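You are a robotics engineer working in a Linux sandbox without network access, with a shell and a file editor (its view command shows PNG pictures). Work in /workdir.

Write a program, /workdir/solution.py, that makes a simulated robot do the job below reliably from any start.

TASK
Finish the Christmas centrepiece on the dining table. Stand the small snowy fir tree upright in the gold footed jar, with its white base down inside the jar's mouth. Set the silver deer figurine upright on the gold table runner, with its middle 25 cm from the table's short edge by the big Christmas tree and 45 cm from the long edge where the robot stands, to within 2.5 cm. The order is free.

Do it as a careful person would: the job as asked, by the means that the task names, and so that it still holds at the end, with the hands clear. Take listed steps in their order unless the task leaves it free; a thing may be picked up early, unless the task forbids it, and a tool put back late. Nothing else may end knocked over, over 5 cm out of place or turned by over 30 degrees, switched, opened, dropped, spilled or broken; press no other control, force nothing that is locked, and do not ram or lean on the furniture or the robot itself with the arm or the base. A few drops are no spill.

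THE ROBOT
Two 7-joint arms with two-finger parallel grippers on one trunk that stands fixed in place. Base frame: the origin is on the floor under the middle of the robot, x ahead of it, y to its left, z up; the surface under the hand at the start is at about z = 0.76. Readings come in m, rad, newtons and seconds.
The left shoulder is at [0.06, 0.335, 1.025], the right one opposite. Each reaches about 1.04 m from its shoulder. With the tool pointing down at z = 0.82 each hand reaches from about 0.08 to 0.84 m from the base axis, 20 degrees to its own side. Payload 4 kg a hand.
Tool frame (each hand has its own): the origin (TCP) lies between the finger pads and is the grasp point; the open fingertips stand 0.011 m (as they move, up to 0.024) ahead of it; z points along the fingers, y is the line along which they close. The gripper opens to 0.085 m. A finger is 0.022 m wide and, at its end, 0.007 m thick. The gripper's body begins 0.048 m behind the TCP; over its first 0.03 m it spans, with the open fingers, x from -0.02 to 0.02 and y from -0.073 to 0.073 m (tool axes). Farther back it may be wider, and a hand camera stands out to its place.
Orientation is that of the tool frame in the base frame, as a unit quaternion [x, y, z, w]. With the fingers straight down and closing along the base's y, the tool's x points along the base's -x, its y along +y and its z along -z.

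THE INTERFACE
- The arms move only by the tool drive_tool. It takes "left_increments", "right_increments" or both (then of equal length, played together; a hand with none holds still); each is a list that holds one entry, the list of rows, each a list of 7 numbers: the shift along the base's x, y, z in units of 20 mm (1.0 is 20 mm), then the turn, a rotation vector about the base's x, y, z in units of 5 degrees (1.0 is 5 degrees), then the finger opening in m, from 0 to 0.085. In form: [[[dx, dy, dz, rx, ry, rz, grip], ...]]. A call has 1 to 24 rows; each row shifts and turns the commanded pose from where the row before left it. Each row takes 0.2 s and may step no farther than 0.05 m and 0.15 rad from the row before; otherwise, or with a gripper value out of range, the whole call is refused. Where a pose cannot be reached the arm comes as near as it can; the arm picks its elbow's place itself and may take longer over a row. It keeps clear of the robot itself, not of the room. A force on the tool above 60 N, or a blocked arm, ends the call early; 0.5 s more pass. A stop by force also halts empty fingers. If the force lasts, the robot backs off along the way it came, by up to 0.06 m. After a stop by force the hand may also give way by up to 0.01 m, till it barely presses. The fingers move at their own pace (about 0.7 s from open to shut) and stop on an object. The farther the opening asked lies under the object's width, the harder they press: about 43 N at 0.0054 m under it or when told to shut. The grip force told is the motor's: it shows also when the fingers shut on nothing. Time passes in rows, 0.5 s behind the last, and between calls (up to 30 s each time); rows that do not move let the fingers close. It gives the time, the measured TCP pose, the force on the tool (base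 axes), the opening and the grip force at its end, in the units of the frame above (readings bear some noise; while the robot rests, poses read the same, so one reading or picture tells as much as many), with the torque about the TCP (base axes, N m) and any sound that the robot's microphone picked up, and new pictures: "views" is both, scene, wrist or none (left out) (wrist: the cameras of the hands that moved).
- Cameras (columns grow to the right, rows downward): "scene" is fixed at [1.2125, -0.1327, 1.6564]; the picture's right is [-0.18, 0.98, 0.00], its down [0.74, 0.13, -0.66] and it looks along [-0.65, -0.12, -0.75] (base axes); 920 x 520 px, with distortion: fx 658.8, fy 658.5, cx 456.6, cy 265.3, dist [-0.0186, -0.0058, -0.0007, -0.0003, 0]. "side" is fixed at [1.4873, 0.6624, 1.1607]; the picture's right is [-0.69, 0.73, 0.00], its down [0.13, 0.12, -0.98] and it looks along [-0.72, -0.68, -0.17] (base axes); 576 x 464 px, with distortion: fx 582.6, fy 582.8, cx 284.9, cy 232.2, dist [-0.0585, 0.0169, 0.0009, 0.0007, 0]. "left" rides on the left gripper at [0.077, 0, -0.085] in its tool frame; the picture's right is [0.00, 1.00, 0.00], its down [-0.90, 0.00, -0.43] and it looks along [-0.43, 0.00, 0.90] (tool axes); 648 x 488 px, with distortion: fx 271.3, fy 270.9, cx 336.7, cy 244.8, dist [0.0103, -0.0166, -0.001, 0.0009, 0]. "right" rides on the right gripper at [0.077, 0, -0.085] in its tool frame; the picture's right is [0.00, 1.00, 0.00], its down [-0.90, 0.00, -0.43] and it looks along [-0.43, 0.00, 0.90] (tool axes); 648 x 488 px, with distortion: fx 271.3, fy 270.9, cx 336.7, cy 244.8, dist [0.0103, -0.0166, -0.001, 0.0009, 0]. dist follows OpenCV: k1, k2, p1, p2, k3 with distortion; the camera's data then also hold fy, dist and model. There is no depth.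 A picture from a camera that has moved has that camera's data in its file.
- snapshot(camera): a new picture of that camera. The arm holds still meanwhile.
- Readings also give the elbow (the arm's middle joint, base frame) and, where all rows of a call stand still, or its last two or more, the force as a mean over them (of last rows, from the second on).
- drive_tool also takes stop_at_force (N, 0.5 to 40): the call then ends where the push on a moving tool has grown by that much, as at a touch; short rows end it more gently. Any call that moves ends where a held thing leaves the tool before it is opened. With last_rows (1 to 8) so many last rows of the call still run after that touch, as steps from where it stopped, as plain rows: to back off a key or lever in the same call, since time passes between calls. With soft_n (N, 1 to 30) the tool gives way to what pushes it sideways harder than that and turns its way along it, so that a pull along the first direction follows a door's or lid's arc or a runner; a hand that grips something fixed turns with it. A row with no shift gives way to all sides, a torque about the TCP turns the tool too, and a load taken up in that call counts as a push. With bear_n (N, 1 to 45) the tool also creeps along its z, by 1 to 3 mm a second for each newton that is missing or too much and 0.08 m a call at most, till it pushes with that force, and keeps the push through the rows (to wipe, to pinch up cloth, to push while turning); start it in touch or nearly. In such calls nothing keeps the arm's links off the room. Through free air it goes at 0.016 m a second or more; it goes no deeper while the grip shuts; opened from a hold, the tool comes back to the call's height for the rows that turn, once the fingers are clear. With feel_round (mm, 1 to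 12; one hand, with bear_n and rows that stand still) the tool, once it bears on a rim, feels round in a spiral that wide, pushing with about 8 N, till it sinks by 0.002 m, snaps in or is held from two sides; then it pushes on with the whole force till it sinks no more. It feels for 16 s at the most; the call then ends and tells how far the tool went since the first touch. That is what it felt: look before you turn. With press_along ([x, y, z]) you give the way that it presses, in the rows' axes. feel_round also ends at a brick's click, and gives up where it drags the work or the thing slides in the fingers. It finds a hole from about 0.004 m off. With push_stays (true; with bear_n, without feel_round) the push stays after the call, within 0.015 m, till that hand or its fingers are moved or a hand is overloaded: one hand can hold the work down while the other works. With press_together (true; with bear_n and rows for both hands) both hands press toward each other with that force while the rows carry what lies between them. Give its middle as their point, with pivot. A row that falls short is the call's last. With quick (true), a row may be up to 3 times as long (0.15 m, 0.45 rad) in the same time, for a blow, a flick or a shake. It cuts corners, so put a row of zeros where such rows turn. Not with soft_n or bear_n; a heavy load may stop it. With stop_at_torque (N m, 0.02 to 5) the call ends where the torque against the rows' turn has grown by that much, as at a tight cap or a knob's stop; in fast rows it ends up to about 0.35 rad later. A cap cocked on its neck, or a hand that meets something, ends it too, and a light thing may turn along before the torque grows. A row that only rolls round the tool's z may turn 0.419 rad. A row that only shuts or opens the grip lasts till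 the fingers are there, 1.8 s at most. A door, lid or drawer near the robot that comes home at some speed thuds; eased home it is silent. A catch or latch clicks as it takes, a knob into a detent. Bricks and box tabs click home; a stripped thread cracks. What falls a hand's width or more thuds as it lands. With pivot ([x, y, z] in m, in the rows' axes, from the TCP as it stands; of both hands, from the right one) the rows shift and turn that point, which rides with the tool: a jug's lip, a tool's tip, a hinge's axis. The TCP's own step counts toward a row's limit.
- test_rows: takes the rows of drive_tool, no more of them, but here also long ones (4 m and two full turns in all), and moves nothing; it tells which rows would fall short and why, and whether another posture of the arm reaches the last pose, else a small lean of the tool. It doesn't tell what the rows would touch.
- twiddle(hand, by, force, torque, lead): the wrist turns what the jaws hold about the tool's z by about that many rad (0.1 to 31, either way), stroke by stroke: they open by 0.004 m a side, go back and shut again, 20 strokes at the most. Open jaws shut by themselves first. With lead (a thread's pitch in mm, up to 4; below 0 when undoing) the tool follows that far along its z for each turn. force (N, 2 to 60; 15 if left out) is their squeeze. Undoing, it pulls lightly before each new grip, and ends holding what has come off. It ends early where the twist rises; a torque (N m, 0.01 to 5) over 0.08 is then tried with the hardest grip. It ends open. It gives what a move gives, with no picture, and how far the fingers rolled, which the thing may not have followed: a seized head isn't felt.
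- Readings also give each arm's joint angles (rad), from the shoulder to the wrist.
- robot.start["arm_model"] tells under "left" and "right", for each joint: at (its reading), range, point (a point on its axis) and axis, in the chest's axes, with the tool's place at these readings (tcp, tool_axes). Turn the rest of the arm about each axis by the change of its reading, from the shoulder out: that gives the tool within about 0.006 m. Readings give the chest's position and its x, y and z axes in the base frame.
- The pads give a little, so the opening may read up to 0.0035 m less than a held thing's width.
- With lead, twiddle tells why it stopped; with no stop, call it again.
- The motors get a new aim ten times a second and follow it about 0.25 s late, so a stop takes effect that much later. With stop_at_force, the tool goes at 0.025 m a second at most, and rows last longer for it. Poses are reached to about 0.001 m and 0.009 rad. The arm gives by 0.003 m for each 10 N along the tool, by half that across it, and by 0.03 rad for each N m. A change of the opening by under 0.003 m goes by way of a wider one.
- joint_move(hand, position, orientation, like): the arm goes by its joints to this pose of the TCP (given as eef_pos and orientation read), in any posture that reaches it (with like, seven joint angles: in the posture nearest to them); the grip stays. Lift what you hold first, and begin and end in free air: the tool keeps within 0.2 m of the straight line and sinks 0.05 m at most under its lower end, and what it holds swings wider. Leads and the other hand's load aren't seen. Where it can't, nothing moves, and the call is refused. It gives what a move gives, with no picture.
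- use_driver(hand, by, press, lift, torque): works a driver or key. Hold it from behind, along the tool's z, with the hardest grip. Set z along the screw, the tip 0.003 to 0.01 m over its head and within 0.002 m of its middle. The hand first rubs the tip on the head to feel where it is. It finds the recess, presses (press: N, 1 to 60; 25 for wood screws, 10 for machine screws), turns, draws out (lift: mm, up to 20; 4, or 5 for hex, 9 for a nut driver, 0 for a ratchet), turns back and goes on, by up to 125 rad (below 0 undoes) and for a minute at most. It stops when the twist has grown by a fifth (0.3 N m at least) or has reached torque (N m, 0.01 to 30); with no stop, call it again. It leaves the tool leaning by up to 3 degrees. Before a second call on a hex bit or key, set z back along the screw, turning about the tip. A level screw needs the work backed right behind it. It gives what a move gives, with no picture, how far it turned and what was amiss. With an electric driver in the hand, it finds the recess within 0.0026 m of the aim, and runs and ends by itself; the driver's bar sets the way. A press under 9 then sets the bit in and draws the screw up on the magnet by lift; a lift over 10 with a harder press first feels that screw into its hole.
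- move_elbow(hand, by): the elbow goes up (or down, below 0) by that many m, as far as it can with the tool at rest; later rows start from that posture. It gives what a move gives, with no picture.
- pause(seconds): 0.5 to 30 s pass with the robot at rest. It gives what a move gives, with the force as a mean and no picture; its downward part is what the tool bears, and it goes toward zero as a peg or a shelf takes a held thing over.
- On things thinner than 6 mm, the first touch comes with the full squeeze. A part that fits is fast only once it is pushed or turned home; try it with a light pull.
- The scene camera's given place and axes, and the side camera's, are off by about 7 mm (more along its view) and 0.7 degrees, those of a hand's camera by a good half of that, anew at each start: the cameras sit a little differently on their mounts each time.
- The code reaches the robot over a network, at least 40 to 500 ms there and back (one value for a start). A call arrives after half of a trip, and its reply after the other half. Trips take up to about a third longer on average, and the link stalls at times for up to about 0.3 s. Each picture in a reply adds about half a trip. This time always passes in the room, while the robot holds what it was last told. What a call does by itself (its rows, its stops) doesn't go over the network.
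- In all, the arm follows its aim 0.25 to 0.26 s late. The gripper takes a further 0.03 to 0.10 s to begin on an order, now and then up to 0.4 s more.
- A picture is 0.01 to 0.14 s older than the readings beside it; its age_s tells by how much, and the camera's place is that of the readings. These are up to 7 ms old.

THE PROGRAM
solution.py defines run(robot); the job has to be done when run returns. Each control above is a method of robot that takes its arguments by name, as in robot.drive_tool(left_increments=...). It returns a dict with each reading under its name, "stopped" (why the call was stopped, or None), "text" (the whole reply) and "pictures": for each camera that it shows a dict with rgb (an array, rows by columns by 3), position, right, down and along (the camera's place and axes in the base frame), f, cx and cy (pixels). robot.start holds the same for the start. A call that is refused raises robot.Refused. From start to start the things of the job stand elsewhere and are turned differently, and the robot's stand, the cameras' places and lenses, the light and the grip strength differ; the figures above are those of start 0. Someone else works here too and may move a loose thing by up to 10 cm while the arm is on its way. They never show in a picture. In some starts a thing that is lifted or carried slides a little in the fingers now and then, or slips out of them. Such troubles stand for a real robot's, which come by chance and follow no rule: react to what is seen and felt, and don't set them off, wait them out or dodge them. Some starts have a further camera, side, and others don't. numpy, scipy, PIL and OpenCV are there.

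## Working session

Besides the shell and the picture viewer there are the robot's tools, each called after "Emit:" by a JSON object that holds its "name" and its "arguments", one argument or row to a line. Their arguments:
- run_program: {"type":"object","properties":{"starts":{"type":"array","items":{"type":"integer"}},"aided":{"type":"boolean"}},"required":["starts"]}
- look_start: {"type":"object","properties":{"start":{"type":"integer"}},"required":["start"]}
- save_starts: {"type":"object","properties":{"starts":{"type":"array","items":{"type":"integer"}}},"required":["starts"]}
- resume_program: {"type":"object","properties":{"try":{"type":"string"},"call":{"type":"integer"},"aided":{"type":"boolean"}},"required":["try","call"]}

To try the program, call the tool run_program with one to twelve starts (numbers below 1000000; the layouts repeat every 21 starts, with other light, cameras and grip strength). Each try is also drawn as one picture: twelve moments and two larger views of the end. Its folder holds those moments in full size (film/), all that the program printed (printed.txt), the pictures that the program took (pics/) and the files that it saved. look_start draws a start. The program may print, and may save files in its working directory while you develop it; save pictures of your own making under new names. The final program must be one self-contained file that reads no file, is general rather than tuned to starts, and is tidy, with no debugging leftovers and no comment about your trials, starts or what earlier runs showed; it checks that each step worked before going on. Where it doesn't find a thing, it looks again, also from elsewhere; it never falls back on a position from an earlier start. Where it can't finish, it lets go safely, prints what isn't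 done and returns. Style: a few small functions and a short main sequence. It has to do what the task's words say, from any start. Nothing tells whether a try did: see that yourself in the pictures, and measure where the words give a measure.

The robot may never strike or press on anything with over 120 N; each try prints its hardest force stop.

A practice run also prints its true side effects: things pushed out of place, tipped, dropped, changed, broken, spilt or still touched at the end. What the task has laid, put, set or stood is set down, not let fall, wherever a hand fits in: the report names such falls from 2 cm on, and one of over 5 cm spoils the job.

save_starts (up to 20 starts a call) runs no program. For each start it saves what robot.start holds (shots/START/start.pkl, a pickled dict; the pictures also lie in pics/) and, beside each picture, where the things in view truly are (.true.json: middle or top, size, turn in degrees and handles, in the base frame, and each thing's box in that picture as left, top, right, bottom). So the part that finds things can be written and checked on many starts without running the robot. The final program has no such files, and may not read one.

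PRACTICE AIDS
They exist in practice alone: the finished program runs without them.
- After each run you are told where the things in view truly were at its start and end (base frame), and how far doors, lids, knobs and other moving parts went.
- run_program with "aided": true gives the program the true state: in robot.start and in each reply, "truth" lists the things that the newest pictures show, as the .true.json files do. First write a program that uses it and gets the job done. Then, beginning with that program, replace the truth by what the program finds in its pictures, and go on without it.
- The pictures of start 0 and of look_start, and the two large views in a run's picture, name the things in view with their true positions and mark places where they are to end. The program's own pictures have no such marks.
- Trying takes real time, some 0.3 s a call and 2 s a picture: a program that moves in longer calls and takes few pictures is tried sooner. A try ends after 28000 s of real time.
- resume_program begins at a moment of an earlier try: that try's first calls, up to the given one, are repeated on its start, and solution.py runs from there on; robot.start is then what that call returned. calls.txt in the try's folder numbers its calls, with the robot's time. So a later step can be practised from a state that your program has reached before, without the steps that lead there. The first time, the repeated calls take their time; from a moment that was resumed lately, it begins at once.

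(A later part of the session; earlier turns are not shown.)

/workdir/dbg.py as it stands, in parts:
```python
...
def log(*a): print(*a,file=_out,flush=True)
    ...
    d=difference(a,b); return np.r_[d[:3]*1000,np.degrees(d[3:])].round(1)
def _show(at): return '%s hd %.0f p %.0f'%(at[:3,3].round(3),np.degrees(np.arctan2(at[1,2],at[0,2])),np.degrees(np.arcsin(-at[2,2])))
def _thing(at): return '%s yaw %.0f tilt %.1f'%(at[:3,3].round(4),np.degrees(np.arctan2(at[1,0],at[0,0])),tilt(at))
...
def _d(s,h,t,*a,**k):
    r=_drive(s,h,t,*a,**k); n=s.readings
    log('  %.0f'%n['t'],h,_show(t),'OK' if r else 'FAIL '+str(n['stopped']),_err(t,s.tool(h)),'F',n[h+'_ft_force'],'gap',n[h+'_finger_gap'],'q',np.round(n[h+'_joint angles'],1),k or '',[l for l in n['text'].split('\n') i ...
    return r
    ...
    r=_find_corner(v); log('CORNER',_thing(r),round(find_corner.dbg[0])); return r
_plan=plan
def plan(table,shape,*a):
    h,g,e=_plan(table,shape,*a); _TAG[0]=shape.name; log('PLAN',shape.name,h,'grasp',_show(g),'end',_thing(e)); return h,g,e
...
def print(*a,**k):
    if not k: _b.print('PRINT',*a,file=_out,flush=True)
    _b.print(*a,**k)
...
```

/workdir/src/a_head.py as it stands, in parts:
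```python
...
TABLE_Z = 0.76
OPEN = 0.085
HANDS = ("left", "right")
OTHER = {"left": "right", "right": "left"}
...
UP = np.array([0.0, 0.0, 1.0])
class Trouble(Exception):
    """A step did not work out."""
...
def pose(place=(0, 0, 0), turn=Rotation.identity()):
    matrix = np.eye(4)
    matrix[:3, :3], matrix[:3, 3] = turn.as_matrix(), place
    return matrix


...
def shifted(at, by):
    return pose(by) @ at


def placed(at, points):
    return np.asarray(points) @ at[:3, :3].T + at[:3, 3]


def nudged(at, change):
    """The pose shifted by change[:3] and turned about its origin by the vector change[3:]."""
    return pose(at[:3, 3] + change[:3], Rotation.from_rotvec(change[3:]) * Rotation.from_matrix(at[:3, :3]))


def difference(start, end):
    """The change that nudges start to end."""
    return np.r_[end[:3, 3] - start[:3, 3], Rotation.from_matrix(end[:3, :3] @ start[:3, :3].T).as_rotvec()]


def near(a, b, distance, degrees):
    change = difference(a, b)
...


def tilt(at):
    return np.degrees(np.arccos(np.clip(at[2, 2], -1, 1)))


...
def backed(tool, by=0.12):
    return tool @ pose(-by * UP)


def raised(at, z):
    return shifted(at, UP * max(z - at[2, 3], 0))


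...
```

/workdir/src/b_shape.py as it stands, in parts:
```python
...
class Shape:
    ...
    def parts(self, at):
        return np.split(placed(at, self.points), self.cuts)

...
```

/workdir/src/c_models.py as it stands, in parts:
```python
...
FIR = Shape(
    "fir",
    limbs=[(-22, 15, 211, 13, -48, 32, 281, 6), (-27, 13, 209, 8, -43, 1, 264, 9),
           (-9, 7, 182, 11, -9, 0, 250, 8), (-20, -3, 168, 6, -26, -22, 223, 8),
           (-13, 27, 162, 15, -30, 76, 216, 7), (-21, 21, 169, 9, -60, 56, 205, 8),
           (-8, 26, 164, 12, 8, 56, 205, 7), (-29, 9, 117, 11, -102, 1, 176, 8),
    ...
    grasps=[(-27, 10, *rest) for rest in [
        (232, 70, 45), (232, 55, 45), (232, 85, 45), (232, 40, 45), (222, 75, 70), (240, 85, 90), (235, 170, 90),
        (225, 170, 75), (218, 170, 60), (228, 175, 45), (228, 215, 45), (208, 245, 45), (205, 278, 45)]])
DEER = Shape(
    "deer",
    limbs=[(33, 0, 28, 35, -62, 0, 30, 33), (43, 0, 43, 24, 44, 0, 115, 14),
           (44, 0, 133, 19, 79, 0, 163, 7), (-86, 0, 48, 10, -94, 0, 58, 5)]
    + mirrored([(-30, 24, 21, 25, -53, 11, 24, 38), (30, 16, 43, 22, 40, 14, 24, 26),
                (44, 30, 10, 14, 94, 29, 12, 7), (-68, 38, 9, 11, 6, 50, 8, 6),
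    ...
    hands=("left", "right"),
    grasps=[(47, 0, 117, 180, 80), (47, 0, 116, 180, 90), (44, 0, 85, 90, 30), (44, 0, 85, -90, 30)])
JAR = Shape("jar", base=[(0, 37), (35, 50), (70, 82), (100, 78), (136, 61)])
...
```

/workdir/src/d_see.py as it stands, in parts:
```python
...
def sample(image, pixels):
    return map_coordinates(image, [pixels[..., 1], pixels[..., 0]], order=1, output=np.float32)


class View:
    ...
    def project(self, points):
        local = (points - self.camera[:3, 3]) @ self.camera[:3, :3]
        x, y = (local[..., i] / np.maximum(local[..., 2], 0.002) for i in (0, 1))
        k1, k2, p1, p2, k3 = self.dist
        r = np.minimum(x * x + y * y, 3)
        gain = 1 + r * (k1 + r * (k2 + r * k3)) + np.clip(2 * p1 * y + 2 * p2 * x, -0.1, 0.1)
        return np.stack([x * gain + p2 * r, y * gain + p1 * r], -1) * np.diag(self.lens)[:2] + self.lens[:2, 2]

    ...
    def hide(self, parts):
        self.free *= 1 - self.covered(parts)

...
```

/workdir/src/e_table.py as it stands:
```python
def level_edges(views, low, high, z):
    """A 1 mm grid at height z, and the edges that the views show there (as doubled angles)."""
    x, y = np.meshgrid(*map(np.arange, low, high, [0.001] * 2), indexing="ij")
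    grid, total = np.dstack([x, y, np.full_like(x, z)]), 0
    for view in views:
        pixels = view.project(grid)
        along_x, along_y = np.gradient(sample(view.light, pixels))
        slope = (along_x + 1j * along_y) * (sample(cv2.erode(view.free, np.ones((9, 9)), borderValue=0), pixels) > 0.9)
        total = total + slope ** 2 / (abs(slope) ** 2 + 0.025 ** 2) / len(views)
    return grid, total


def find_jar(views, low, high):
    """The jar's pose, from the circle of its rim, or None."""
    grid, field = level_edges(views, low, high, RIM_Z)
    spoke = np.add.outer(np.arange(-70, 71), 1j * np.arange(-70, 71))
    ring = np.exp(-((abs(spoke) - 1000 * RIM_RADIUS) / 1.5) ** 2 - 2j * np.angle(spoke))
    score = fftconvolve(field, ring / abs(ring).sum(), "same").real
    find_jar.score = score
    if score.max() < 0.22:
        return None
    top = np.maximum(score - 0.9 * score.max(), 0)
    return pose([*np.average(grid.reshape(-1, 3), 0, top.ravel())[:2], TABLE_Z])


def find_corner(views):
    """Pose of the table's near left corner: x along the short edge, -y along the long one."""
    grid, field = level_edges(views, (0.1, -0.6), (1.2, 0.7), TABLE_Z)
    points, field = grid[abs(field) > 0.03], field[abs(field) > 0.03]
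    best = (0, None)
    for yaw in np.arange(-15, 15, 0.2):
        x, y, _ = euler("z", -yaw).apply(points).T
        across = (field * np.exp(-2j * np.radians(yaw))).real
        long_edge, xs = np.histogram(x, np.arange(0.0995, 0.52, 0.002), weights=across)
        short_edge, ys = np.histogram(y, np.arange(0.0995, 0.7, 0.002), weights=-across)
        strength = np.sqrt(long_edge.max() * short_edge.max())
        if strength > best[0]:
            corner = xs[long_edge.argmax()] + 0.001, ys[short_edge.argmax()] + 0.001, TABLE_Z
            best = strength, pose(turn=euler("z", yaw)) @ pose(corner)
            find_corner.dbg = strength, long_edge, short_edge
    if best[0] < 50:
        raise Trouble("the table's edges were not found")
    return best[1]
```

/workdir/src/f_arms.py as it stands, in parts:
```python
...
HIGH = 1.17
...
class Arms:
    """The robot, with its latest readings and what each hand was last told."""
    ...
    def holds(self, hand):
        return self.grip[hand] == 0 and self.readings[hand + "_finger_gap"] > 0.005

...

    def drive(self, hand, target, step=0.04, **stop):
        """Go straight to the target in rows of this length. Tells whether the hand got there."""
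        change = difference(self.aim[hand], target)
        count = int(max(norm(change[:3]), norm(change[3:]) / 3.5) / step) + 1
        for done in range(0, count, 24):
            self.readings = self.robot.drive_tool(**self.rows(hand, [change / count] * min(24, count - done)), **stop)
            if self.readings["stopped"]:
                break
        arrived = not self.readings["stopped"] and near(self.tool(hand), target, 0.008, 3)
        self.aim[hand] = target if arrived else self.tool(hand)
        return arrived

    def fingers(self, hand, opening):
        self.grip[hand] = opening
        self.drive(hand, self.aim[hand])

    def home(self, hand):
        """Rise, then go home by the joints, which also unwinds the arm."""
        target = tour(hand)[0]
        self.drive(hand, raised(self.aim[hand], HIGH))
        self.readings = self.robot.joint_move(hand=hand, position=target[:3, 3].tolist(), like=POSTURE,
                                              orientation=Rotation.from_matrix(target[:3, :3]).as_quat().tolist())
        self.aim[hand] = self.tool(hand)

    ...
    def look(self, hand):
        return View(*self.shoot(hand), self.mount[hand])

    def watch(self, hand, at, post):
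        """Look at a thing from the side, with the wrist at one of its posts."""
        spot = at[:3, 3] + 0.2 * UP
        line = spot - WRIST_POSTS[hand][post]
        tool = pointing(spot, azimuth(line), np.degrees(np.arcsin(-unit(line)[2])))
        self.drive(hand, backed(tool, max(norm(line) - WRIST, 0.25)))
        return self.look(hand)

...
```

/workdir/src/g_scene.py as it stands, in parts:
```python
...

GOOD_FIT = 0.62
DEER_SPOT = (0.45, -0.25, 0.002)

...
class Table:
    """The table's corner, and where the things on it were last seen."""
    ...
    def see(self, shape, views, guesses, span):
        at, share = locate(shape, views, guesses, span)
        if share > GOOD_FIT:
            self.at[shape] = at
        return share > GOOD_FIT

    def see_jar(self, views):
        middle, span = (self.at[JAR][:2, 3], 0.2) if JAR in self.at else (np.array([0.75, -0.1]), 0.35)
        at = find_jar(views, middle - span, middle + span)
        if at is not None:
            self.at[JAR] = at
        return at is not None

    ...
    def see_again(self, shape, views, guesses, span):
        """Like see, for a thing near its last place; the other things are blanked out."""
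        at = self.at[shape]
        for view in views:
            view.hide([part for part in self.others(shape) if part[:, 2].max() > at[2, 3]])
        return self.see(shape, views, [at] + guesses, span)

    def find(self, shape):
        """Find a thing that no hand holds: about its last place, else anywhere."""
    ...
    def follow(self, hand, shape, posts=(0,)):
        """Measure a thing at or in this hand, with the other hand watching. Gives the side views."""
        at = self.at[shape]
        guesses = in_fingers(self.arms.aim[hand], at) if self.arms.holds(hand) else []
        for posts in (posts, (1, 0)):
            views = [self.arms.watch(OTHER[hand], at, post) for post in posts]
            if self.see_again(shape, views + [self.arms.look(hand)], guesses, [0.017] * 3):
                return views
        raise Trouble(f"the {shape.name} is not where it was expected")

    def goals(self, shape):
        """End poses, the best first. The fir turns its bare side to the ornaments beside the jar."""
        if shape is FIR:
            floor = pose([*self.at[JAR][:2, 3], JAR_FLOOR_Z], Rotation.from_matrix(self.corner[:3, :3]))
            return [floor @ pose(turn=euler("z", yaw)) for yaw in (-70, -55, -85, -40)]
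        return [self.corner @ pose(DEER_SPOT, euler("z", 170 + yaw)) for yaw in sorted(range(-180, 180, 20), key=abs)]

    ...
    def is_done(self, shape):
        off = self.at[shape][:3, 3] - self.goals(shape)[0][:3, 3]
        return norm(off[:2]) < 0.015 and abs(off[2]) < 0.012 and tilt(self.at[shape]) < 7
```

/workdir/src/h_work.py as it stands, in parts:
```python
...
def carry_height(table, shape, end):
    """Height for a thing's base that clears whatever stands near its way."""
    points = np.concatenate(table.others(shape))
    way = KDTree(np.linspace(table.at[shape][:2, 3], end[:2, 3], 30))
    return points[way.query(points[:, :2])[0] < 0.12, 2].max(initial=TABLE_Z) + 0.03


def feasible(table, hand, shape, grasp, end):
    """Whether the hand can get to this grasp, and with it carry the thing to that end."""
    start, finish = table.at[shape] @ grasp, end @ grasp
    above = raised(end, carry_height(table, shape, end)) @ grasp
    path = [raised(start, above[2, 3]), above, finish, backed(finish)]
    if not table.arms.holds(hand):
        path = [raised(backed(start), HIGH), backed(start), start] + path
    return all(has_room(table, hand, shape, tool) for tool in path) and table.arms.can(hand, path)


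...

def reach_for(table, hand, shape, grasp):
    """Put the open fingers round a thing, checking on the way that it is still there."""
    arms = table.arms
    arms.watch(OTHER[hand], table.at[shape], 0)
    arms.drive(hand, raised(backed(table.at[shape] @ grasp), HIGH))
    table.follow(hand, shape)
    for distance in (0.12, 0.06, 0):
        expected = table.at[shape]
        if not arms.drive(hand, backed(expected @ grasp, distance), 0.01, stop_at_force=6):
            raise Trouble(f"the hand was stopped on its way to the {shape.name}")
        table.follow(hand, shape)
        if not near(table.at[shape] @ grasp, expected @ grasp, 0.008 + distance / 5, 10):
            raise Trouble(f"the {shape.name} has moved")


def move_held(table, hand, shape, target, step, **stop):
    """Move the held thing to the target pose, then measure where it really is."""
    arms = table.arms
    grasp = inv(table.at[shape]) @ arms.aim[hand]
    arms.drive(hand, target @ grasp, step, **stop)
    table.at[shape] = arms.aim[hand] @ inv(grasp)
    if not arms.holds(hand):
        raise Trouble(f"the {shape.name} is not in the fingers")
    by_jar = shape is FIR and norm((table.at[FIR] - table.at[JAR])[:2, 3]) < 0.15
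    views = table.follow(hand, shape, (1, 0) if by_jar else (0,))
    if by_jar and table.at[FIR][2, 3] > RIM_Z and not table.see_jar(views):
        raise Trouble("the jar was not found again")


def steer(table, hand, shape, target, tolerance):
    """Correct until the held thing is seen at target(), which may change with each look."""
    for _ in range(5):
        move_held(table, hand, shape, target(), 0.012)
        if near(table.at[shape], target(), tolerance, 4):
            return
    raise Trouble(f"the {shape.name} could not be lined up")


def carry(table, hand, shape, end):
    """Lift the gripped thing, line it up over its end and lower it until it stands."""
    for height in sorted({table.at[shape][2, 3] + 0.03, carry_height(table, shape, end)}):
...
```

View /workdir/runs/013_start6/film.png

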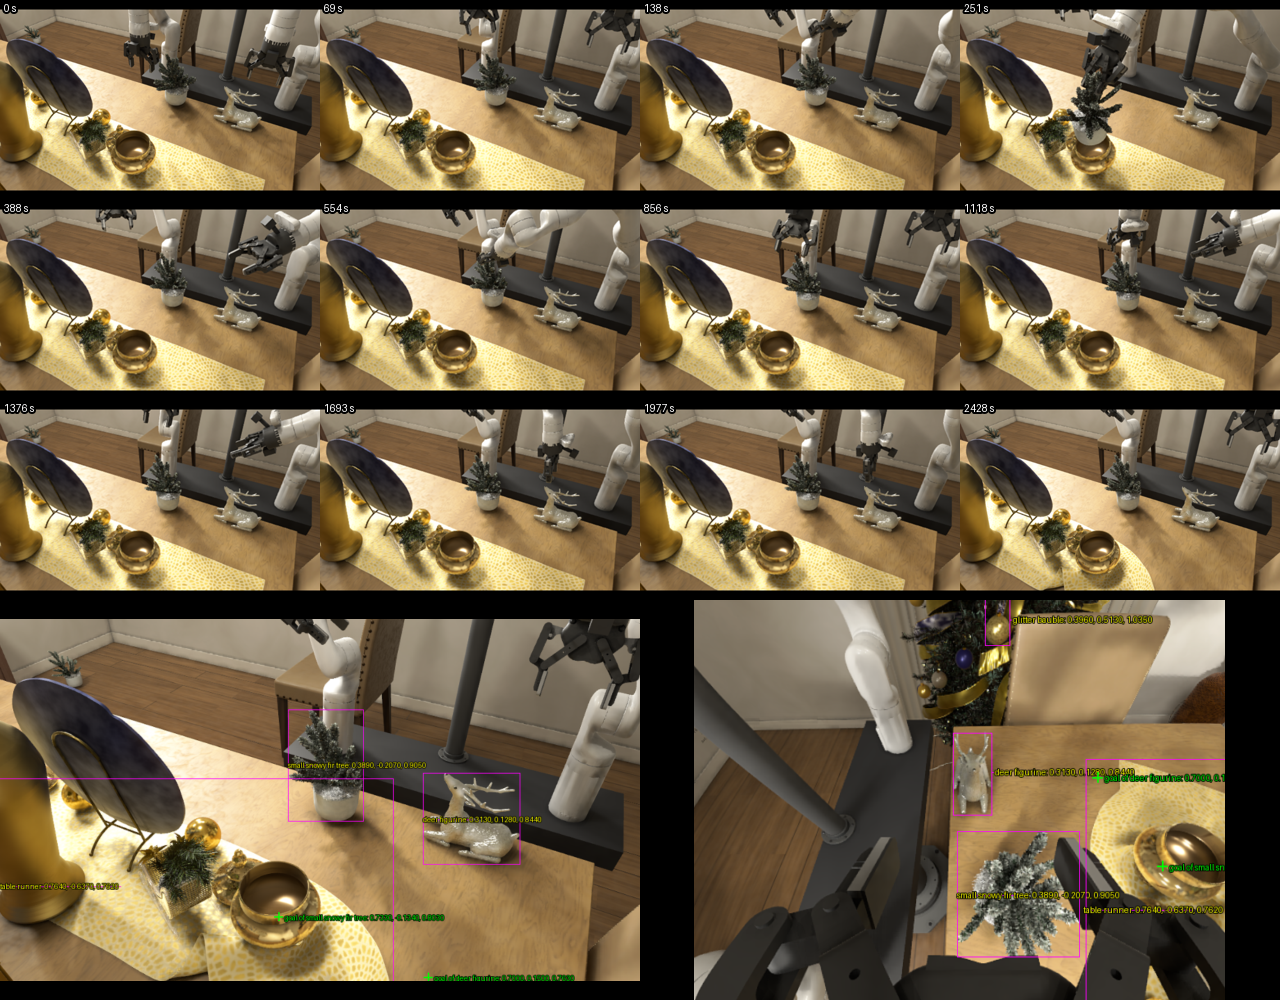

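```bash
cd /workdir && python - <<'EOF'
def sub(f,*pairs):
    s=open(f).read()
    for a,b in pairs:
        assert a in s,(f,a); s=s.replace(a,b)
    open(f,'w').write(s)
open('ed.py','w').write('''def sub(f,*pairs):
    s=open(f).read()
    for a,b in pairs:
        assert a in s,(f,a); s=s.replace(a,b)
    open(f,'w').write(s)
def between(f,a,b,new):
    s=open(f).read(); i=s.index(a); j=s.index(b,i) if b else len(s); open(f,'w').write(s[:i]+new+s[j:])
''')
from ed import *
sub('src/c_models.py',("RIM_Z, RIM_RADIUS, JAR_FLOOR_Z = TABLE_Z + 0.136, 0.0585, TABLE_Z + 0.043","RIM_Z, RIM_RADIUS = TABLE_Z + 0.136, 0.0585\nSEAT_Z = RIM_Z - 0.074  # the fir's tapered base fills the jar's mouth at this depth"),
 ("(222, 75, 70)","(231, 75, 72)"),("(225, 170, 75)","(229, 170, 75)"),
 ("[(47, 0, 117, 180, 80), (47, 0, 116, 180, 90), (44, 0, 85, 90, 30), (44, 0, 85, -90, 30)]","[(47, 0, 118, 180, pitch) for pitch in (80, 76, 84, 90)] + [(44, 0, 85, side, 30) for side in (90, -90)]"))
sub('src/f_arms.py',('''        self.drive(hand, raised(self.aim[hand], HIGH))
        self.readings = self.robot.joint_move''','''        self.drive(hand, raised(shifted(self.aim[hand], (target - self.aim[hand])[:3, 3] / 3), target[2, 3]))
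        self.readings = self.robot.joint_move'''))
between('src/e_table.py','def level_edges','def find_jar','''def level_edges(views, low, high, z):
    """A 1 mm grid at height z, and the edges that the views agree on there (as doubled angles)."""
    x, y = np.meshgrid(*map(np.arange, low, high, [0.001] * 2), indexing="ij")
    grid, total, count = np.dstack([x, y, np.full_like(x, z)]), 0, 0
    for view in views:
        pixels = view.project(grid)
        seen = sample(cv2.erode(view.free, np.ones((5, 5)), borderValue=0), pixels) > 0.9
        along_x, along_y = np.gradient(sample(view.light, pixels))
        slope = (along_x + 1j * along_y) * seen
        total, count = total + slope ** 2 / (abs(slope) ** 2 + 0.02 ** 2), count + seen
    return grid, total / (0.75 * count + 0.25 * len(views))


''')
sub('src/e_table.py',('''    if best[0] < 50:
        raise Trouble("the table's edges were not found")
''',''),("best = (0, None)","best = (250, None)"),("0.03], field[abs(field) > 0.03]","0.1], field[abs(field) > 0.1]"))
sub('src/g_scene.py',("GOOD_FIT = 0.62\n",""),
('''        if share > GOOD_FIT:
            self.at[shape] = at
        return share > GOOD_FIT
''','''        found = share > (0.55 if len(views) > 2 else 0.65)
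        if found:
            self.at[shape] = at
        return found
'''),
('''        if at is not None:
            self.at[JAR] = at
''','''        if at is not None and not (JAR in self.at and near(at, self.at[JAR], 0.006, 1)):
            self.at[JAR] = at
'''),
('''            views = [self.arms.watch(OTHER[hand], at, post) for post in posts]
            if self.see_again(shape, views + [self.arms.look(hand)], guesses, [0.017] * 3):''','''            views = [self.arms.watch(OTHER[hand], at, post) for post in posts] + [self.arms.look(hand)]
            if self.see_again(shape, views, guesses, [0.017] * 3):'''),("Gives the side views","Gives the views"),
("JAR_FLOOR_Z","SEAT_Z"),("floor = ","seat = "),("[floor @","[seat @"))
sub('src/h_work.py',("max(initial=TABLE_Z) + 0.03","max(initial=TABLE_Z) + 0.04"),
('''    if not table.arms.holds(hand):
        path =''','''    if not table.arms.holds(hand):
        if start[2, 2] > -0.55:
            return False
        path ='''))
between('src/h_work.py','def reach_for',None,'''def reach_for(table, hand, shape, grasp):
    """Put the open fingers round a thing, checking on the way that it is still there."""
    arms = table.arms
    arms.watch(OTHER[hand], table.at[shape], 0)
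    for distance, height, stop in ((0.12, HIGH, None), (0.12, 0, 5), (0.06, 0, 5), (0, 0, 5)):
        tool = table.at[shape] @ grasp
        arms.drive(hand, raised(backed(tool, distance), height), force=stop)
        if not near(arms.tool(hand), raised(backed(tool, distance), height), 0.01, 4):
            raise Trouble(f"the hand was stopped on its way to the {shape.name}")
        table.follow(hand, shape)
        if not near(table.at[shape] @ grasp, tool, 0.008 + distance / 5, 10):
            raise Trouble(f"the {shape.name} has moved")


def move_held(table, hand, shape, target, step=0.005, force=3):
    """Move the held thing toward the target pose, then measure where it really is."""
    arms = table.arms
    grasp = inv(table.at[shape]) @ arms.aim[hand]
    arms.drive(hand, target @ grasp, step, force)
    table.at[shape] = arms.aim[hand] @ inv(grasp)
    if not arms.holds(hand):
        raise Trouble(f"the {shape.name} is not in the fingers")
    by_jar = shape is FIR and norm((table.at[FIR] - table.at[JAR])[:2, 3]) < 0.2
    views = table.follow(hand, shape, (1, 0) if by_jar else (0,))
    if by_jar and table.at[FIR][2, 3] > RIM_Z + 0.005:
        for view in views:
            view.hide(FIR.parts(table.at[FIR]))
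        table.see_jar(views)


def lowest(shape, at):
    return shape.points[(shape.points @ at[2, :3]).argmin()]


def leaning(shape, at, end):
    """The pose, leaning as the thing does now, from which it rolls about its lowest point onto end."""
    pivot = lowest(shape, at)
    return end @ pose(pivot, Rotation.align_vectors(UP, at[2, :3])[0]) @ pose(-pivot)


def over_jar(table, end, z):
    return shifted(end, [*table.at[JAR][:2, 3], z] - end[:3, 3])


def carry(table, hand, shape, end):
    """Bring the held thing over its end in short legs, lifting it again whenever it has sunk."""
    for _ in range(18):
        at = table.at[shape]
        if end[2, 3] == SEAT_Z:
            end = over_jar(table, end, SEAT_Z)
        height = carry_height(table, shape, end)
        sunk = height - placed(at, lowest(shape, at))[2]
        hanging = leaning(shape, at, end) if shape is DEER and tilt(at) < 35 else end
        change = difference(at, shifted(hanging, (height - end[2, 3]) * UP))
        legs = max(norm(change[:3]) / 0.12, norm(change[3:]) / 0.7)
        if sunk > 0.015:
            move_held(table, hand, shape, shifted(at, sunk * UP), 0.008, None)
        elif legs > 0.15:
            move_held(table, hand, shape, nudged(at, change / np.ceil(legs)))
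        else:
            return
    raise Trouble(f"the {shape.name} could not be carried")


def set_down(table, hand, shape, end):
    """Lower the held thing till it touches, then let it settle flat."""
    move_held(table, hand, shape, shifted(leaning(shape, table.at[shape], end), 0.008 * UP))
    for force in (4, 6, 8, 10):
        move_held(table, hand, shape, shifted(end, -0.002 * UP), 0.002, force)
        if table.at[shape][2, 3] < end[2, 3] + force / 1000 and tilt(table.at[shape]) < 4:
            return
    raise Trouble(f"the {shape.name} did not come down")


def insert(table, hand, end):
    """Line the fir's base up just over the rim, dip it into the mouth and lower it to its seat."""
    for _ in range(12):
        at = table.at[FIR]
        if at[2, 3] < SEAT_Z + 0.005:
            return
        if at[2, 3] < RIM_Z - 0.02:
            z = SEAT_Z - 0.003
        elif near(at, over_jar(table, end, RIM_Z + 0.015), 0.004, 5):
            z = RIM_Z - 0.03
        else:
            z = RIM_Z + 0.015
        move_held(table, hand, FIR, over_jar(table, end, z), 0.003)
    raise Trouble("the fir did not go into the jar")


def put_back(table, hand, shape, start, grasp):
    """Lower a thing that is still held by touch alone: in the jar if it is in it, else where it was."""
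    arms, tool = table.arms, start @ grasp
    if near(table.at[shape], shifted(table.at[JAR], 0.08 * UP), 0.045, 181):
        tool = shifted(arms.aim[hand], (SEAT_Z - table.at[shape][2, 3]) * UP)
    else:
        height = max(carry_height(table, shape, start) + grasp[2, 3], tool[2, 3], arms.aim[hand][2, 3]) + 0.02
        arms.drive(hand, raised(arms.aim[hand], height), 0.008)
        arms.drive(hand, raised(tool, height), 0.008)
    arms.drive(hand, shifted(tool, -0.003 * UP), 0.003, 8)


def transfer(table, shape, grasps):
    """One pick and place. It ends with the hand open and at home, whatever happens."""
    arms, start = table.arms, table.at[shape]
    for hand in HANDS:
        arms.home(hand)
    hand, grasp, end = plan(table, shape, shape.hands, grasps)
    try:
        reach_for(table, hand, shape, grasp)
        arms.fingers(hand, 0)
        move_held(table, hand, shape, shifted(table.at[shape], 0.04 * UP), 0.008, None)
        _, _, end = plan(table, shape, [hand], [inv(table.at[shape]) @ arms.aim[hand]])
        carry(table, hand, shape, end)
        if end[2, 3] == SEAT_Z:
            insert(table, hand, end)
        else:
            set_down(table, hand, shape, end)
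    except Trouble as trouble:
        print("Trying again:", trouble)
        grasps.sort(key=lambda other: other is grasp)
        if arms.holds(hand):
            put_back(table, hand, shape, start, grasp)
            table.at[shape] = start
    finally:
        arms.fingers(hand, OPEN)
        arms.drive(hand, backed(arms.aim[hand]), 0.01)
        arms.home(hand)


def bring(table, shape):
    """Move a thing until it is seen to stand at its goal."""
    grasps = list(shape.grasps)
    for _ in range(5):
        table.find(shape)
        if table.is_done(shape):
            return
        transfer(table, shape, grasps)
    raise Trouble("too many attempts")


def run(robot):
    table = Table(Arms(robot))
    for shape in (FIR, DEER):
        try:
            bring(table, shape)
        except (Trouble, robot.Refused) as trouble:
            print(f"Not done: the {shape.name} is not in its place ({trouble}).")
''')
sub('src/f_arms.py',("step=0.04, **stop):","step=0.04, force=None):"),("        change = difference(self.aim[hand], target)\n","        change, stop = difference(self.aim[hand], target), {\"stop_at_force\": force} if force else {}\n"))
sub('dbg.py',("np.arcsin(-at[2,2])","np.arcsin(np.clip(-at[2,2],-1,1))"),("k or '',","a,k or '',"),
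("_plan=plan\n",'''_mh=move_held
def move_held(table,hand,shape,*a,**k):
    _mh(table,hand,shape,*a,**k); n=table.arms.readings; log('HELD %.0f'%n['t'],shape.name,_thing(table.at[shape]),'| grasp',_show(inv(table.at[shape])@table.arms.tool(hand)),n[hand+'_finger_gap'],n[hand+'_grip_force'],n.get(hand+'_mean force')[2],'q %.2f'%_LOG[-1]['found'][-1][2][1])
_plan=plan
'''))
EOF
./mk.sh; python -c "import solution"; rm -f out.txt
```

```text
(no output)
```

Emit:
{"name": "run_program", "arguments": {
  "starts": [0,6,8,15],
  "aided": true
}}

```text
start 0: the program ran to its end; ended at 496 s after 340 calls; force stops 0; side effects: none; picture: runs/014_start0/film.png
truly, at the start (base frame, m): small snowy fir tree middle [0.553, -0.172, 0.905], turned -90.0 degrees; jar top [0.84, -0.198, 0.803], turned -90.0 degrees; deer figurine middle [0.418, 0.036, 0.844], turned -90.0 degrees; table runner middle [0.846, -0.663, 0.761], its own corners [[0.673, 0.255, 0.761], [0.672, -1.577, 0.761], [1.017, -1.579, 0.761], [1.017, 0.252, 0.761]], 100% lying open; glitter bauble middle [0.496, 0.463, 1.035], turned -11.0 degrees; hammered ball ornament middle [0.716, -0.447, 0.798], turned -120.0 degrees; jar lid middle [0.77, -0.307, 0.816], turned -50.0 degrees
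truly, at the end (base frame, m): small snowy fir tree middle [0.834, -0.171, 0.968], turned -70.0 degrees; deer figurine middle [0.801, 0.1, 0.845], turned 169.0 degrees; table runner middle [0.846, -0.663, 0.761], its own corners [[0.673, 0.255, 0.761], [0.672, -1.577, 0.761], [1.017, -1.579, 0.761], [1.017, 0.252, 0.761]], 100% lying open; glitter bauble middle [0.496, 0.463, 1.035], turned -11.0 degrees; bauble middle [0.632, 0.601, 1.322], turned 10.0 degrees

start 6: the program ran to its end; ended at 587 s after 442 calls; force stops 0; side effects: none; picture: runs/014_start6/film.png
truly, at the start (base frame, m): small snowy fir tree middle [0.342, -0.176, 0.905], turned 175.0 degrees; deer figurine middle [0.308, 0.136, 0.844], turned -90.0 degrees; table runner middle [0.746, -0.613, 0.761], its own corners [[0.573, 0.305, 0.761], [0.572, -1.527, 0.761], [0.917, -1.529, 0.761], [0.917, 0.302, 0.761]], 100% lying open; hammered ball ornament middle [0.616, -0.397, 0.798], turned -120.0 degrees; jar lid middle [0.67, -0.257, 0.816], turned -50.0 degrees; pine sprig middle [0.781, -0.303, 0.913], turned -115.0 degrees; glitter bauble middle [0.396, 0.513, 1.035], turned -11.0 degrees; footed jar middle [0.74, -0.148, 0.829], turned -90.0 degrees; tuft of snow batting middle [0.766, -0.332, 0.823]; toy sleigh middle [0.757, -0.349, 0.831], turned -115.0 degrees; marbled platter middle [0.704, -0.559, 0.986], turned -87.0 degrees; plate easel middle [0.677, -0.56, 0.925], turned -87.0 degrees
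truly, at the end (base frame, m): small snowy fir tree middle [0.741, -0.12, 0.968], turned -86.0 degrees; deer figurine middle [0.702, 0.148, 0.846], turned 169.0 degrees; table runner middle [0.746, -0.613, 0.761], its own corners [[0.573, 0.305, 0.761], [0.572, -1.527, 0.761], [0.917, -1.529, 0.761], [0.917, 0.302, 0.761]], 100% lying open; glitter bauble middle [0.396, 0.513, 1.035], turned -11.0 degrees; pine sprig middle [0.781, -0.303, 0.913], turned -115.0 degrees
Trying again: the fir is not where it was expected

start 8: the program ran to its end; ended at 976 s after 576 calls; force stops 0; side effects: none; picture: runs/014_start8/film.png
truly, at the start (base frame, m): small snowy fir tree middle [0.407, -0.196, 0.905], turned 103.0 degrees; deer figurine middle [0.324, 0.108, 0.844], turned -90.0 degrees; table runner middle [0.746, -0.613, 0.761], its own corners [[0.572, 0.305, 0.761], [0.572, -1.526, 0.761], [0.917, -1.529, 0.761], [0.917, 0.302, 0.761]], 100% lying open; glitter bauble middle [0.396, 0.513, 1.035], turned -11.0 degrees; jar lid middle [0.67, -0.257, 0.816], turned -50.0 degrees; footed jar middle [0.74, -0.148, 0.829], turned -90.0 degrees; pine sprig middle [0.781, -0.303, 0.913], turned -115.0 degrees; hammered ball ornament middle [0.616, -0.397, 0.798], turned -120.0 degrees; tuft of snow batting middle [0.766, -0.332, 0.823]
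truly, at the end (base frame, m): small snowy fir tree middle [0.734, -0.12, 0.968], turned -71.0 degrees; deer figurine middle [0.706, 0.144, 0.845], turned 167.0 degrees; table runner middle [0.746, -0.613, 0.761], its own corners [[0.573, 0.305, 0.761], [0.572, -1.526, 0.761], [0.917, -1.529, 0.761], [0.917, 0.302, 0.761]], 100% lying open; glitter bauble middle [0.396, 0.513, 1.035], turned -11.0 degrees; pine sprig middle [0.781, -0.303, 0.913], turned -115.0 degrees
Trying again: the fir is not where it was expected

start 15: the program ran to its end; ended at 567 s after 355 calls; force stops 0; side effects: none; picture: runs/014_start15/film.png
truly, at the start (base frame, m): small snowy fir tree middle [0.471, -0.126, 0.905], turned 76.0 degrees; jar top [0.79, -0.098, 0.803], turned -90.0 degrees; deer figurine middle [0.377, 0.283, 0.844], turned -90.0 degrees; table runner middle [0.796, -0.563, 0.761], its own corners [[0.623, 0.355, 0.761], [0.622, -1.477, 0.761], [0.967, -1.479, 0.761], [0.967, 0.352, 0.761]], 100% lying open; glitter bauble middle [0.446, 0.563, 1.035], turned -11.0 degrees; bauble middle [0.344, 0.661, 0.912], turned -28.0 degrees; jar lid middle [0.72, -0.207, 0.816], turned -50.0 degrees; hammered ball ornament middle [0.666, -0.347, 0.798], turned -120.0 degrees; pine sprig middle [0.831, -0.253, 0.913], turned -115.0 degrees
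truly, at the end (base frame, m): small snowy fir tree middle [0.771, -0.076, 0.966], turned -41.0 degrees; deer figurine middle [0.749, 0.199, 0.846], turned 169.0 degrees; table runner middle [0.796, -0.563, 0.761], its own corners [[0.623, 0.355, 0.761], [0.622, -1.477, 0.761], [0.967, -1.479, 0.761], [0.967, 0.352, 0.761]], 100% lying open; glitter bauble middle [0.446, 0.563, 1.035], turned -11.0 degrees
```

```bash
cd /workdir; ls; wc -l src/*.py dbg.py; cat src/a_head.py src/b_shape.py src/c_models.py
```

```text
D.pkl
cams4.pkl
dbg.py
deerV.pkl
dev.py
ed.py
ex.py
kin.py
lib0.py
mk.sh
mont.py
p1.py
p2.py
p3.py
p4.py
pics
runs
sh.sh
shots
solution.py
src
start0
t1.py
t10.py
t11.py
t12.py
t13.py
t2.py
t3.py
t4.py
t5.py
t6.py
t7.py
t8.py
t9.py
treeV.pkl
treecams.pkl
v
vis.py
   84 src/a_head.py
   59 src/b_shape.py
   35 src/c_models.py
  167 src/d_see.py
   44 src/e_table.py
   96 src/f_arms.py
   93 src/g_scene.py
  192 src/h_work.py
   48 dbg.py
  818 total
"""Stand the small fir in the footed jar, then set the deer on the table runner."""
from itertools import combinations, product

import cv2
import numpy as np
from numpy.linalg import inv, norm
from scipy.ndimage import map_coordinates
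from scipy.optimize import least_squares
from scipy.signal import fftconvolve
from scipy.spatial import ConvexHull, KDTree
from scipy.spatial.transform import Rotation

TABLE_Z = 0.76
OPEN = 0.085
HANDS = ("left", "right")
OTHER = {"left": "right", "right": "left"}
SIDE = {"left": 1, "right": -1}
UP = np.array([0.0, 0.0, 1.0])


class Trouble(Exception):
    """A step did not work out."""


# ---------------------------------------------------------------- poses (4 x 4 matrices)

def pose(place=(0, 0, 0), turn=Rotation.identity()):
    matrix = np.eye(4)
    matrix[:3, :3], matrix[:3, 3] = turn.as_matrix(), place
    return matrix


def euler(axes, *degrees):
    return Rotation.from_euler(axes, np.squeeze(degrees), degrees=True)


def pointing(place, heading, pitch, roll=0):
    """Tool pose, camera on top, that points along heading and down by pitch (degrees)."""
    return pose(place, euler("ZYZ", heading, 90 + pitch, 180 + roll))


def shifted(at, by):
    return pose(by) @ at


def placed(at, points):
    return np.asarray(points) @ at[:3, :3].T + at[:3, 3]


def nudged(at, change):
    """The pose shifted by change[:3] and turned about its origin by the vector change[3:]."""
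    return pose(at[:3, 3] + change[:3], Rotation.from_rotvec(change[3:]) * Rotation.from_matrix(at[:3, :3]))


def difference(start, end):
    """The change that nudges start to end."""
    return np.r_[end[:3, 3] - start[:3, 3], Rotation.from_matrix(end[:3, :3] @ start[:3, :3].T).as_rotvec()]


def near(a, b, distance, degrees):
    change = difference(a, b)
    return norm(change[:3]) < distance and norm(change[3:]) < np.radians(degrees)


def tilt(at):
    return np.degrees(np.arccos(np.clip(at[2, 2], -1, 1)))


def azimuth(vector):
    return np.degrees(np.arctan2(vector[1], vector[0]))


def backed(tool, by=0.12):
    return tool @ pose(-by * UP)


def raised(at, z):
    return shifted(at, UP * max(z - at[2, 3], 0))


def unit(vectors):
    return vectors / (norm(vectors, axis=-1, keepdims=True) + 1e-12)


# ---------------------------------------------------------------- shapes (given in mm)

def lathe(profile, base=(0, 0, 0), axis=UP):
    """Surface points and normals of a profile of (height, radius) turned about an axis."""
    profile = np.array(profile, float)
    length = np.r_[0, np.cumsum(norm(np.diff(profile, axis=0), axis=1))]
    steps = np.linspace(0, length[-1], int(length[-1] / 4) + 2)
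    height, radius = (np.interp(steps, length, column)[:, None, None] for column in profile.T)
    side = unit(np.cross(axis, [0.6, 0.8, 0.1]))
    angles = np.linspace(0, 2 * np.pi, 16 + int(radius.max()) // 2, endpoint=False)[:, None]
    out = np.cos(angles) * side + np.sin(angles) * np.cross(axis, side)
    normals = unit(np.gradient(height, axis=0) * out - np.gradient(radius, axis=0) * axis)
    return (base + height * axis + radius * out).reshape(-1, 3) / 1000, normals.reshape(-1, 3)


def limb(row):
    """A rod with round ends from (x, y, z, radius) of either end."""
    (a, ra), (b, rb) = (row[:3], row[3]), (row[4:7], row[7])
    arc = np.linspace(0, np.pi / 2, 6)
    profile = np.r_[ra * np.c_[-np.cos(arc), np.sin(arc)],
                    rb * np.c_[np.sin(arc), np.cos(arc)] + [norm(b - a), 0]]
    return lathe(profile, a, unit(b - a))


class Shape:
    """A thing made of convex parts. Its origin lies under its middle as it stands."""

    def __init__(self, name, limbs=(), base=None, hands=(), grasps=()):
        limbs = np.array(limbs, float).reshape(-1, 8)
        parts = [limb(row) for row in limbs] + ([lathe(base)] if base else [])
        self.name, self.hands = name, hands
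        self.grasps = [pointing(np.divide(place, 1000), heading, pitch, roll)
                       for roll in (0, 180) for *place, heading, pitch in grasps]
        self.points, self.normals = (np.concatenate(column) for column in zip(*parts))
        self.points[:, 2] = np.maximum(self.points[:, 2], 0)
        self.cuts = np.cumsum([len(points) for points, _ in parts])[:-1]
        self.core = np.concatenate([(limbs[:, :3] * (1 - t) + limbs[:, 4:7] * t) / 1000 for t in (0.4, 0.7, 1)])
        if base:
            self.core = np.r_[self.core, (parts[-1][0] - 0.008 * parts[-1][1])[::89]]
        air = self.points + 0.025 * self.normals
        air = air[(KDTree(self.points).query(air)[0] > 0.02) & (air[:, 2] > 0)]
        self.air = air[np.linspace(0, len(air) - 1, len(self.core)).astype(int)]

    def parts(self, at):
        return np.split(placed(at, self.points), self.cuts)

    def rests(self, x, y):
        """Poses on the table: upright, and lying on each large face of the hull."""
        hull = ConvexHull(self.points)
        a, b, c = self.points[hull.simplices].transpose(1, 0, 2)
        downs = [-UP]
        for normal in hull.equations[norm(np.cross(b - a, c - a), axis=1) > 0.002, :3]:
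            if max(normal @ down for down in downs) < 0.97:
                downs.append(normal)
        turns = [Rotation.align_vectors(-UP, down)[0] for down in downs]
        return [pose((x, y, TABLE_Z - turn.apply(self.points)[:, 2].min()), euler("z", yaw) * turn)
                for turn in turns for yaw in range(0, 360, 12)]


def mirrored(limbs):
    return limbs + [np.multiply(row, [1, -1, 1, 1] * 2) for row in limbs]


FIR = Shape(
    "fir",
    limbs=[(-22, 15, 211, 13, -48, 32, 281, 6), (-27, 13, 209, 8, -43, 1, 264, 9),
           (-9, 7, 182, 11, -9, 0, 250, 8), (-20, -3, 168, 6, -26, -22, 223, 8),
           (-13, 27, 162, 15, -30, 76, 216, 7), (-21, 21, 169, 9, -60, 56, 205, 8),
           (-8, 26, 164, 12, 8, 56, 205, 7), (-29, 9, 117, 11, -102, 1, 176, 8),
           (-27, 7, 131, 11, -79, 29, 162, 7), (-28, 12, 108, 10, -93, 49, 122, 6),
           (-31, 22, 114, 9, -67, 72, 146, 7), (-10, 29, 108, 10, -51, 89, 119, 7),
           (15, 26, 116, 10, 29, 104, 171, 5), (6, -5, 120, 12, 34, -10, 186, 8),
           (-1, -26, 116, 5, -16, -89, 181, 12), (-7, -34, 114, 6, -68, -80, 179, 7),
           (0, -16, 121, 13, -12, -47, 177, 8), (-5, 11, 110, 12, -26, 17, 209, 10),
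           (1, -10, 112, 11, 29, -36, 156, 9), (7, 9, 109, 8, 23, 31, 167, 8)],
    base=[(0, 0), (0, 29), (4, 37), (12, 46), (24, 51.5), (45, 53.7), (92, 55.7), (106, 42), (116, 0)],
    hands=("right", "left"),
    grasps=[(-27, 10, *rest) for rest in [
        (232, 70, 45), (232, 55, 45), (232, 85, 45), (232, 40, 45), (231, 75, 72), (240, 85, 90), (235, 170, 90),
        (229, 170, 75), (218, 170, 60), (228, 175, 45), (228, 215, 45), (208, 245, 45), (205, 278, 45)]])
DEER = Shape(
    "deer",
    limbs=[(33, 0, 28, 35, -62, 0, 30, 33), (43, 0, 43, 24, 44, 0, 115, 14),
           (44, 0, 133, 19, 79, 0, 163, 7), (-86, 0, 48, 10, -94, 0, 58, 5)]
    + mirrored([(-30, 24, 21, 25, -53, 11, 24, 38), (30, 16, 43, 22, 40, 14, 24, 26),
                (44, 30, 10, 14, 94, 29, 12, 7), (-68, 38, 9, 11, 6, 50, 8, 6),
                (32, 11, 147, 4, -19, 35, 132, 4), (-19, 35, 132, 4, -61, 36, 147, 3)]),
    hands=("left", "right"),
    grasps=[(47, 0, 118, 180, pitch) for pitch in (80, 76, 84, 90)] + [(44, 0, 85, side, 30) for side in (90, -90)])
JAR = Shape("jar", base=[(0, 37), (35, 50), (70, 82), (100, 78), (136, 61)])
RIM_Z, RIM_RADIUS = TABLE_Z + 0.136, 0.0585
SEAT_Z = RIM_Z - 0.074  # the fir's tapered base fills the jar's mouth at this depth
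```

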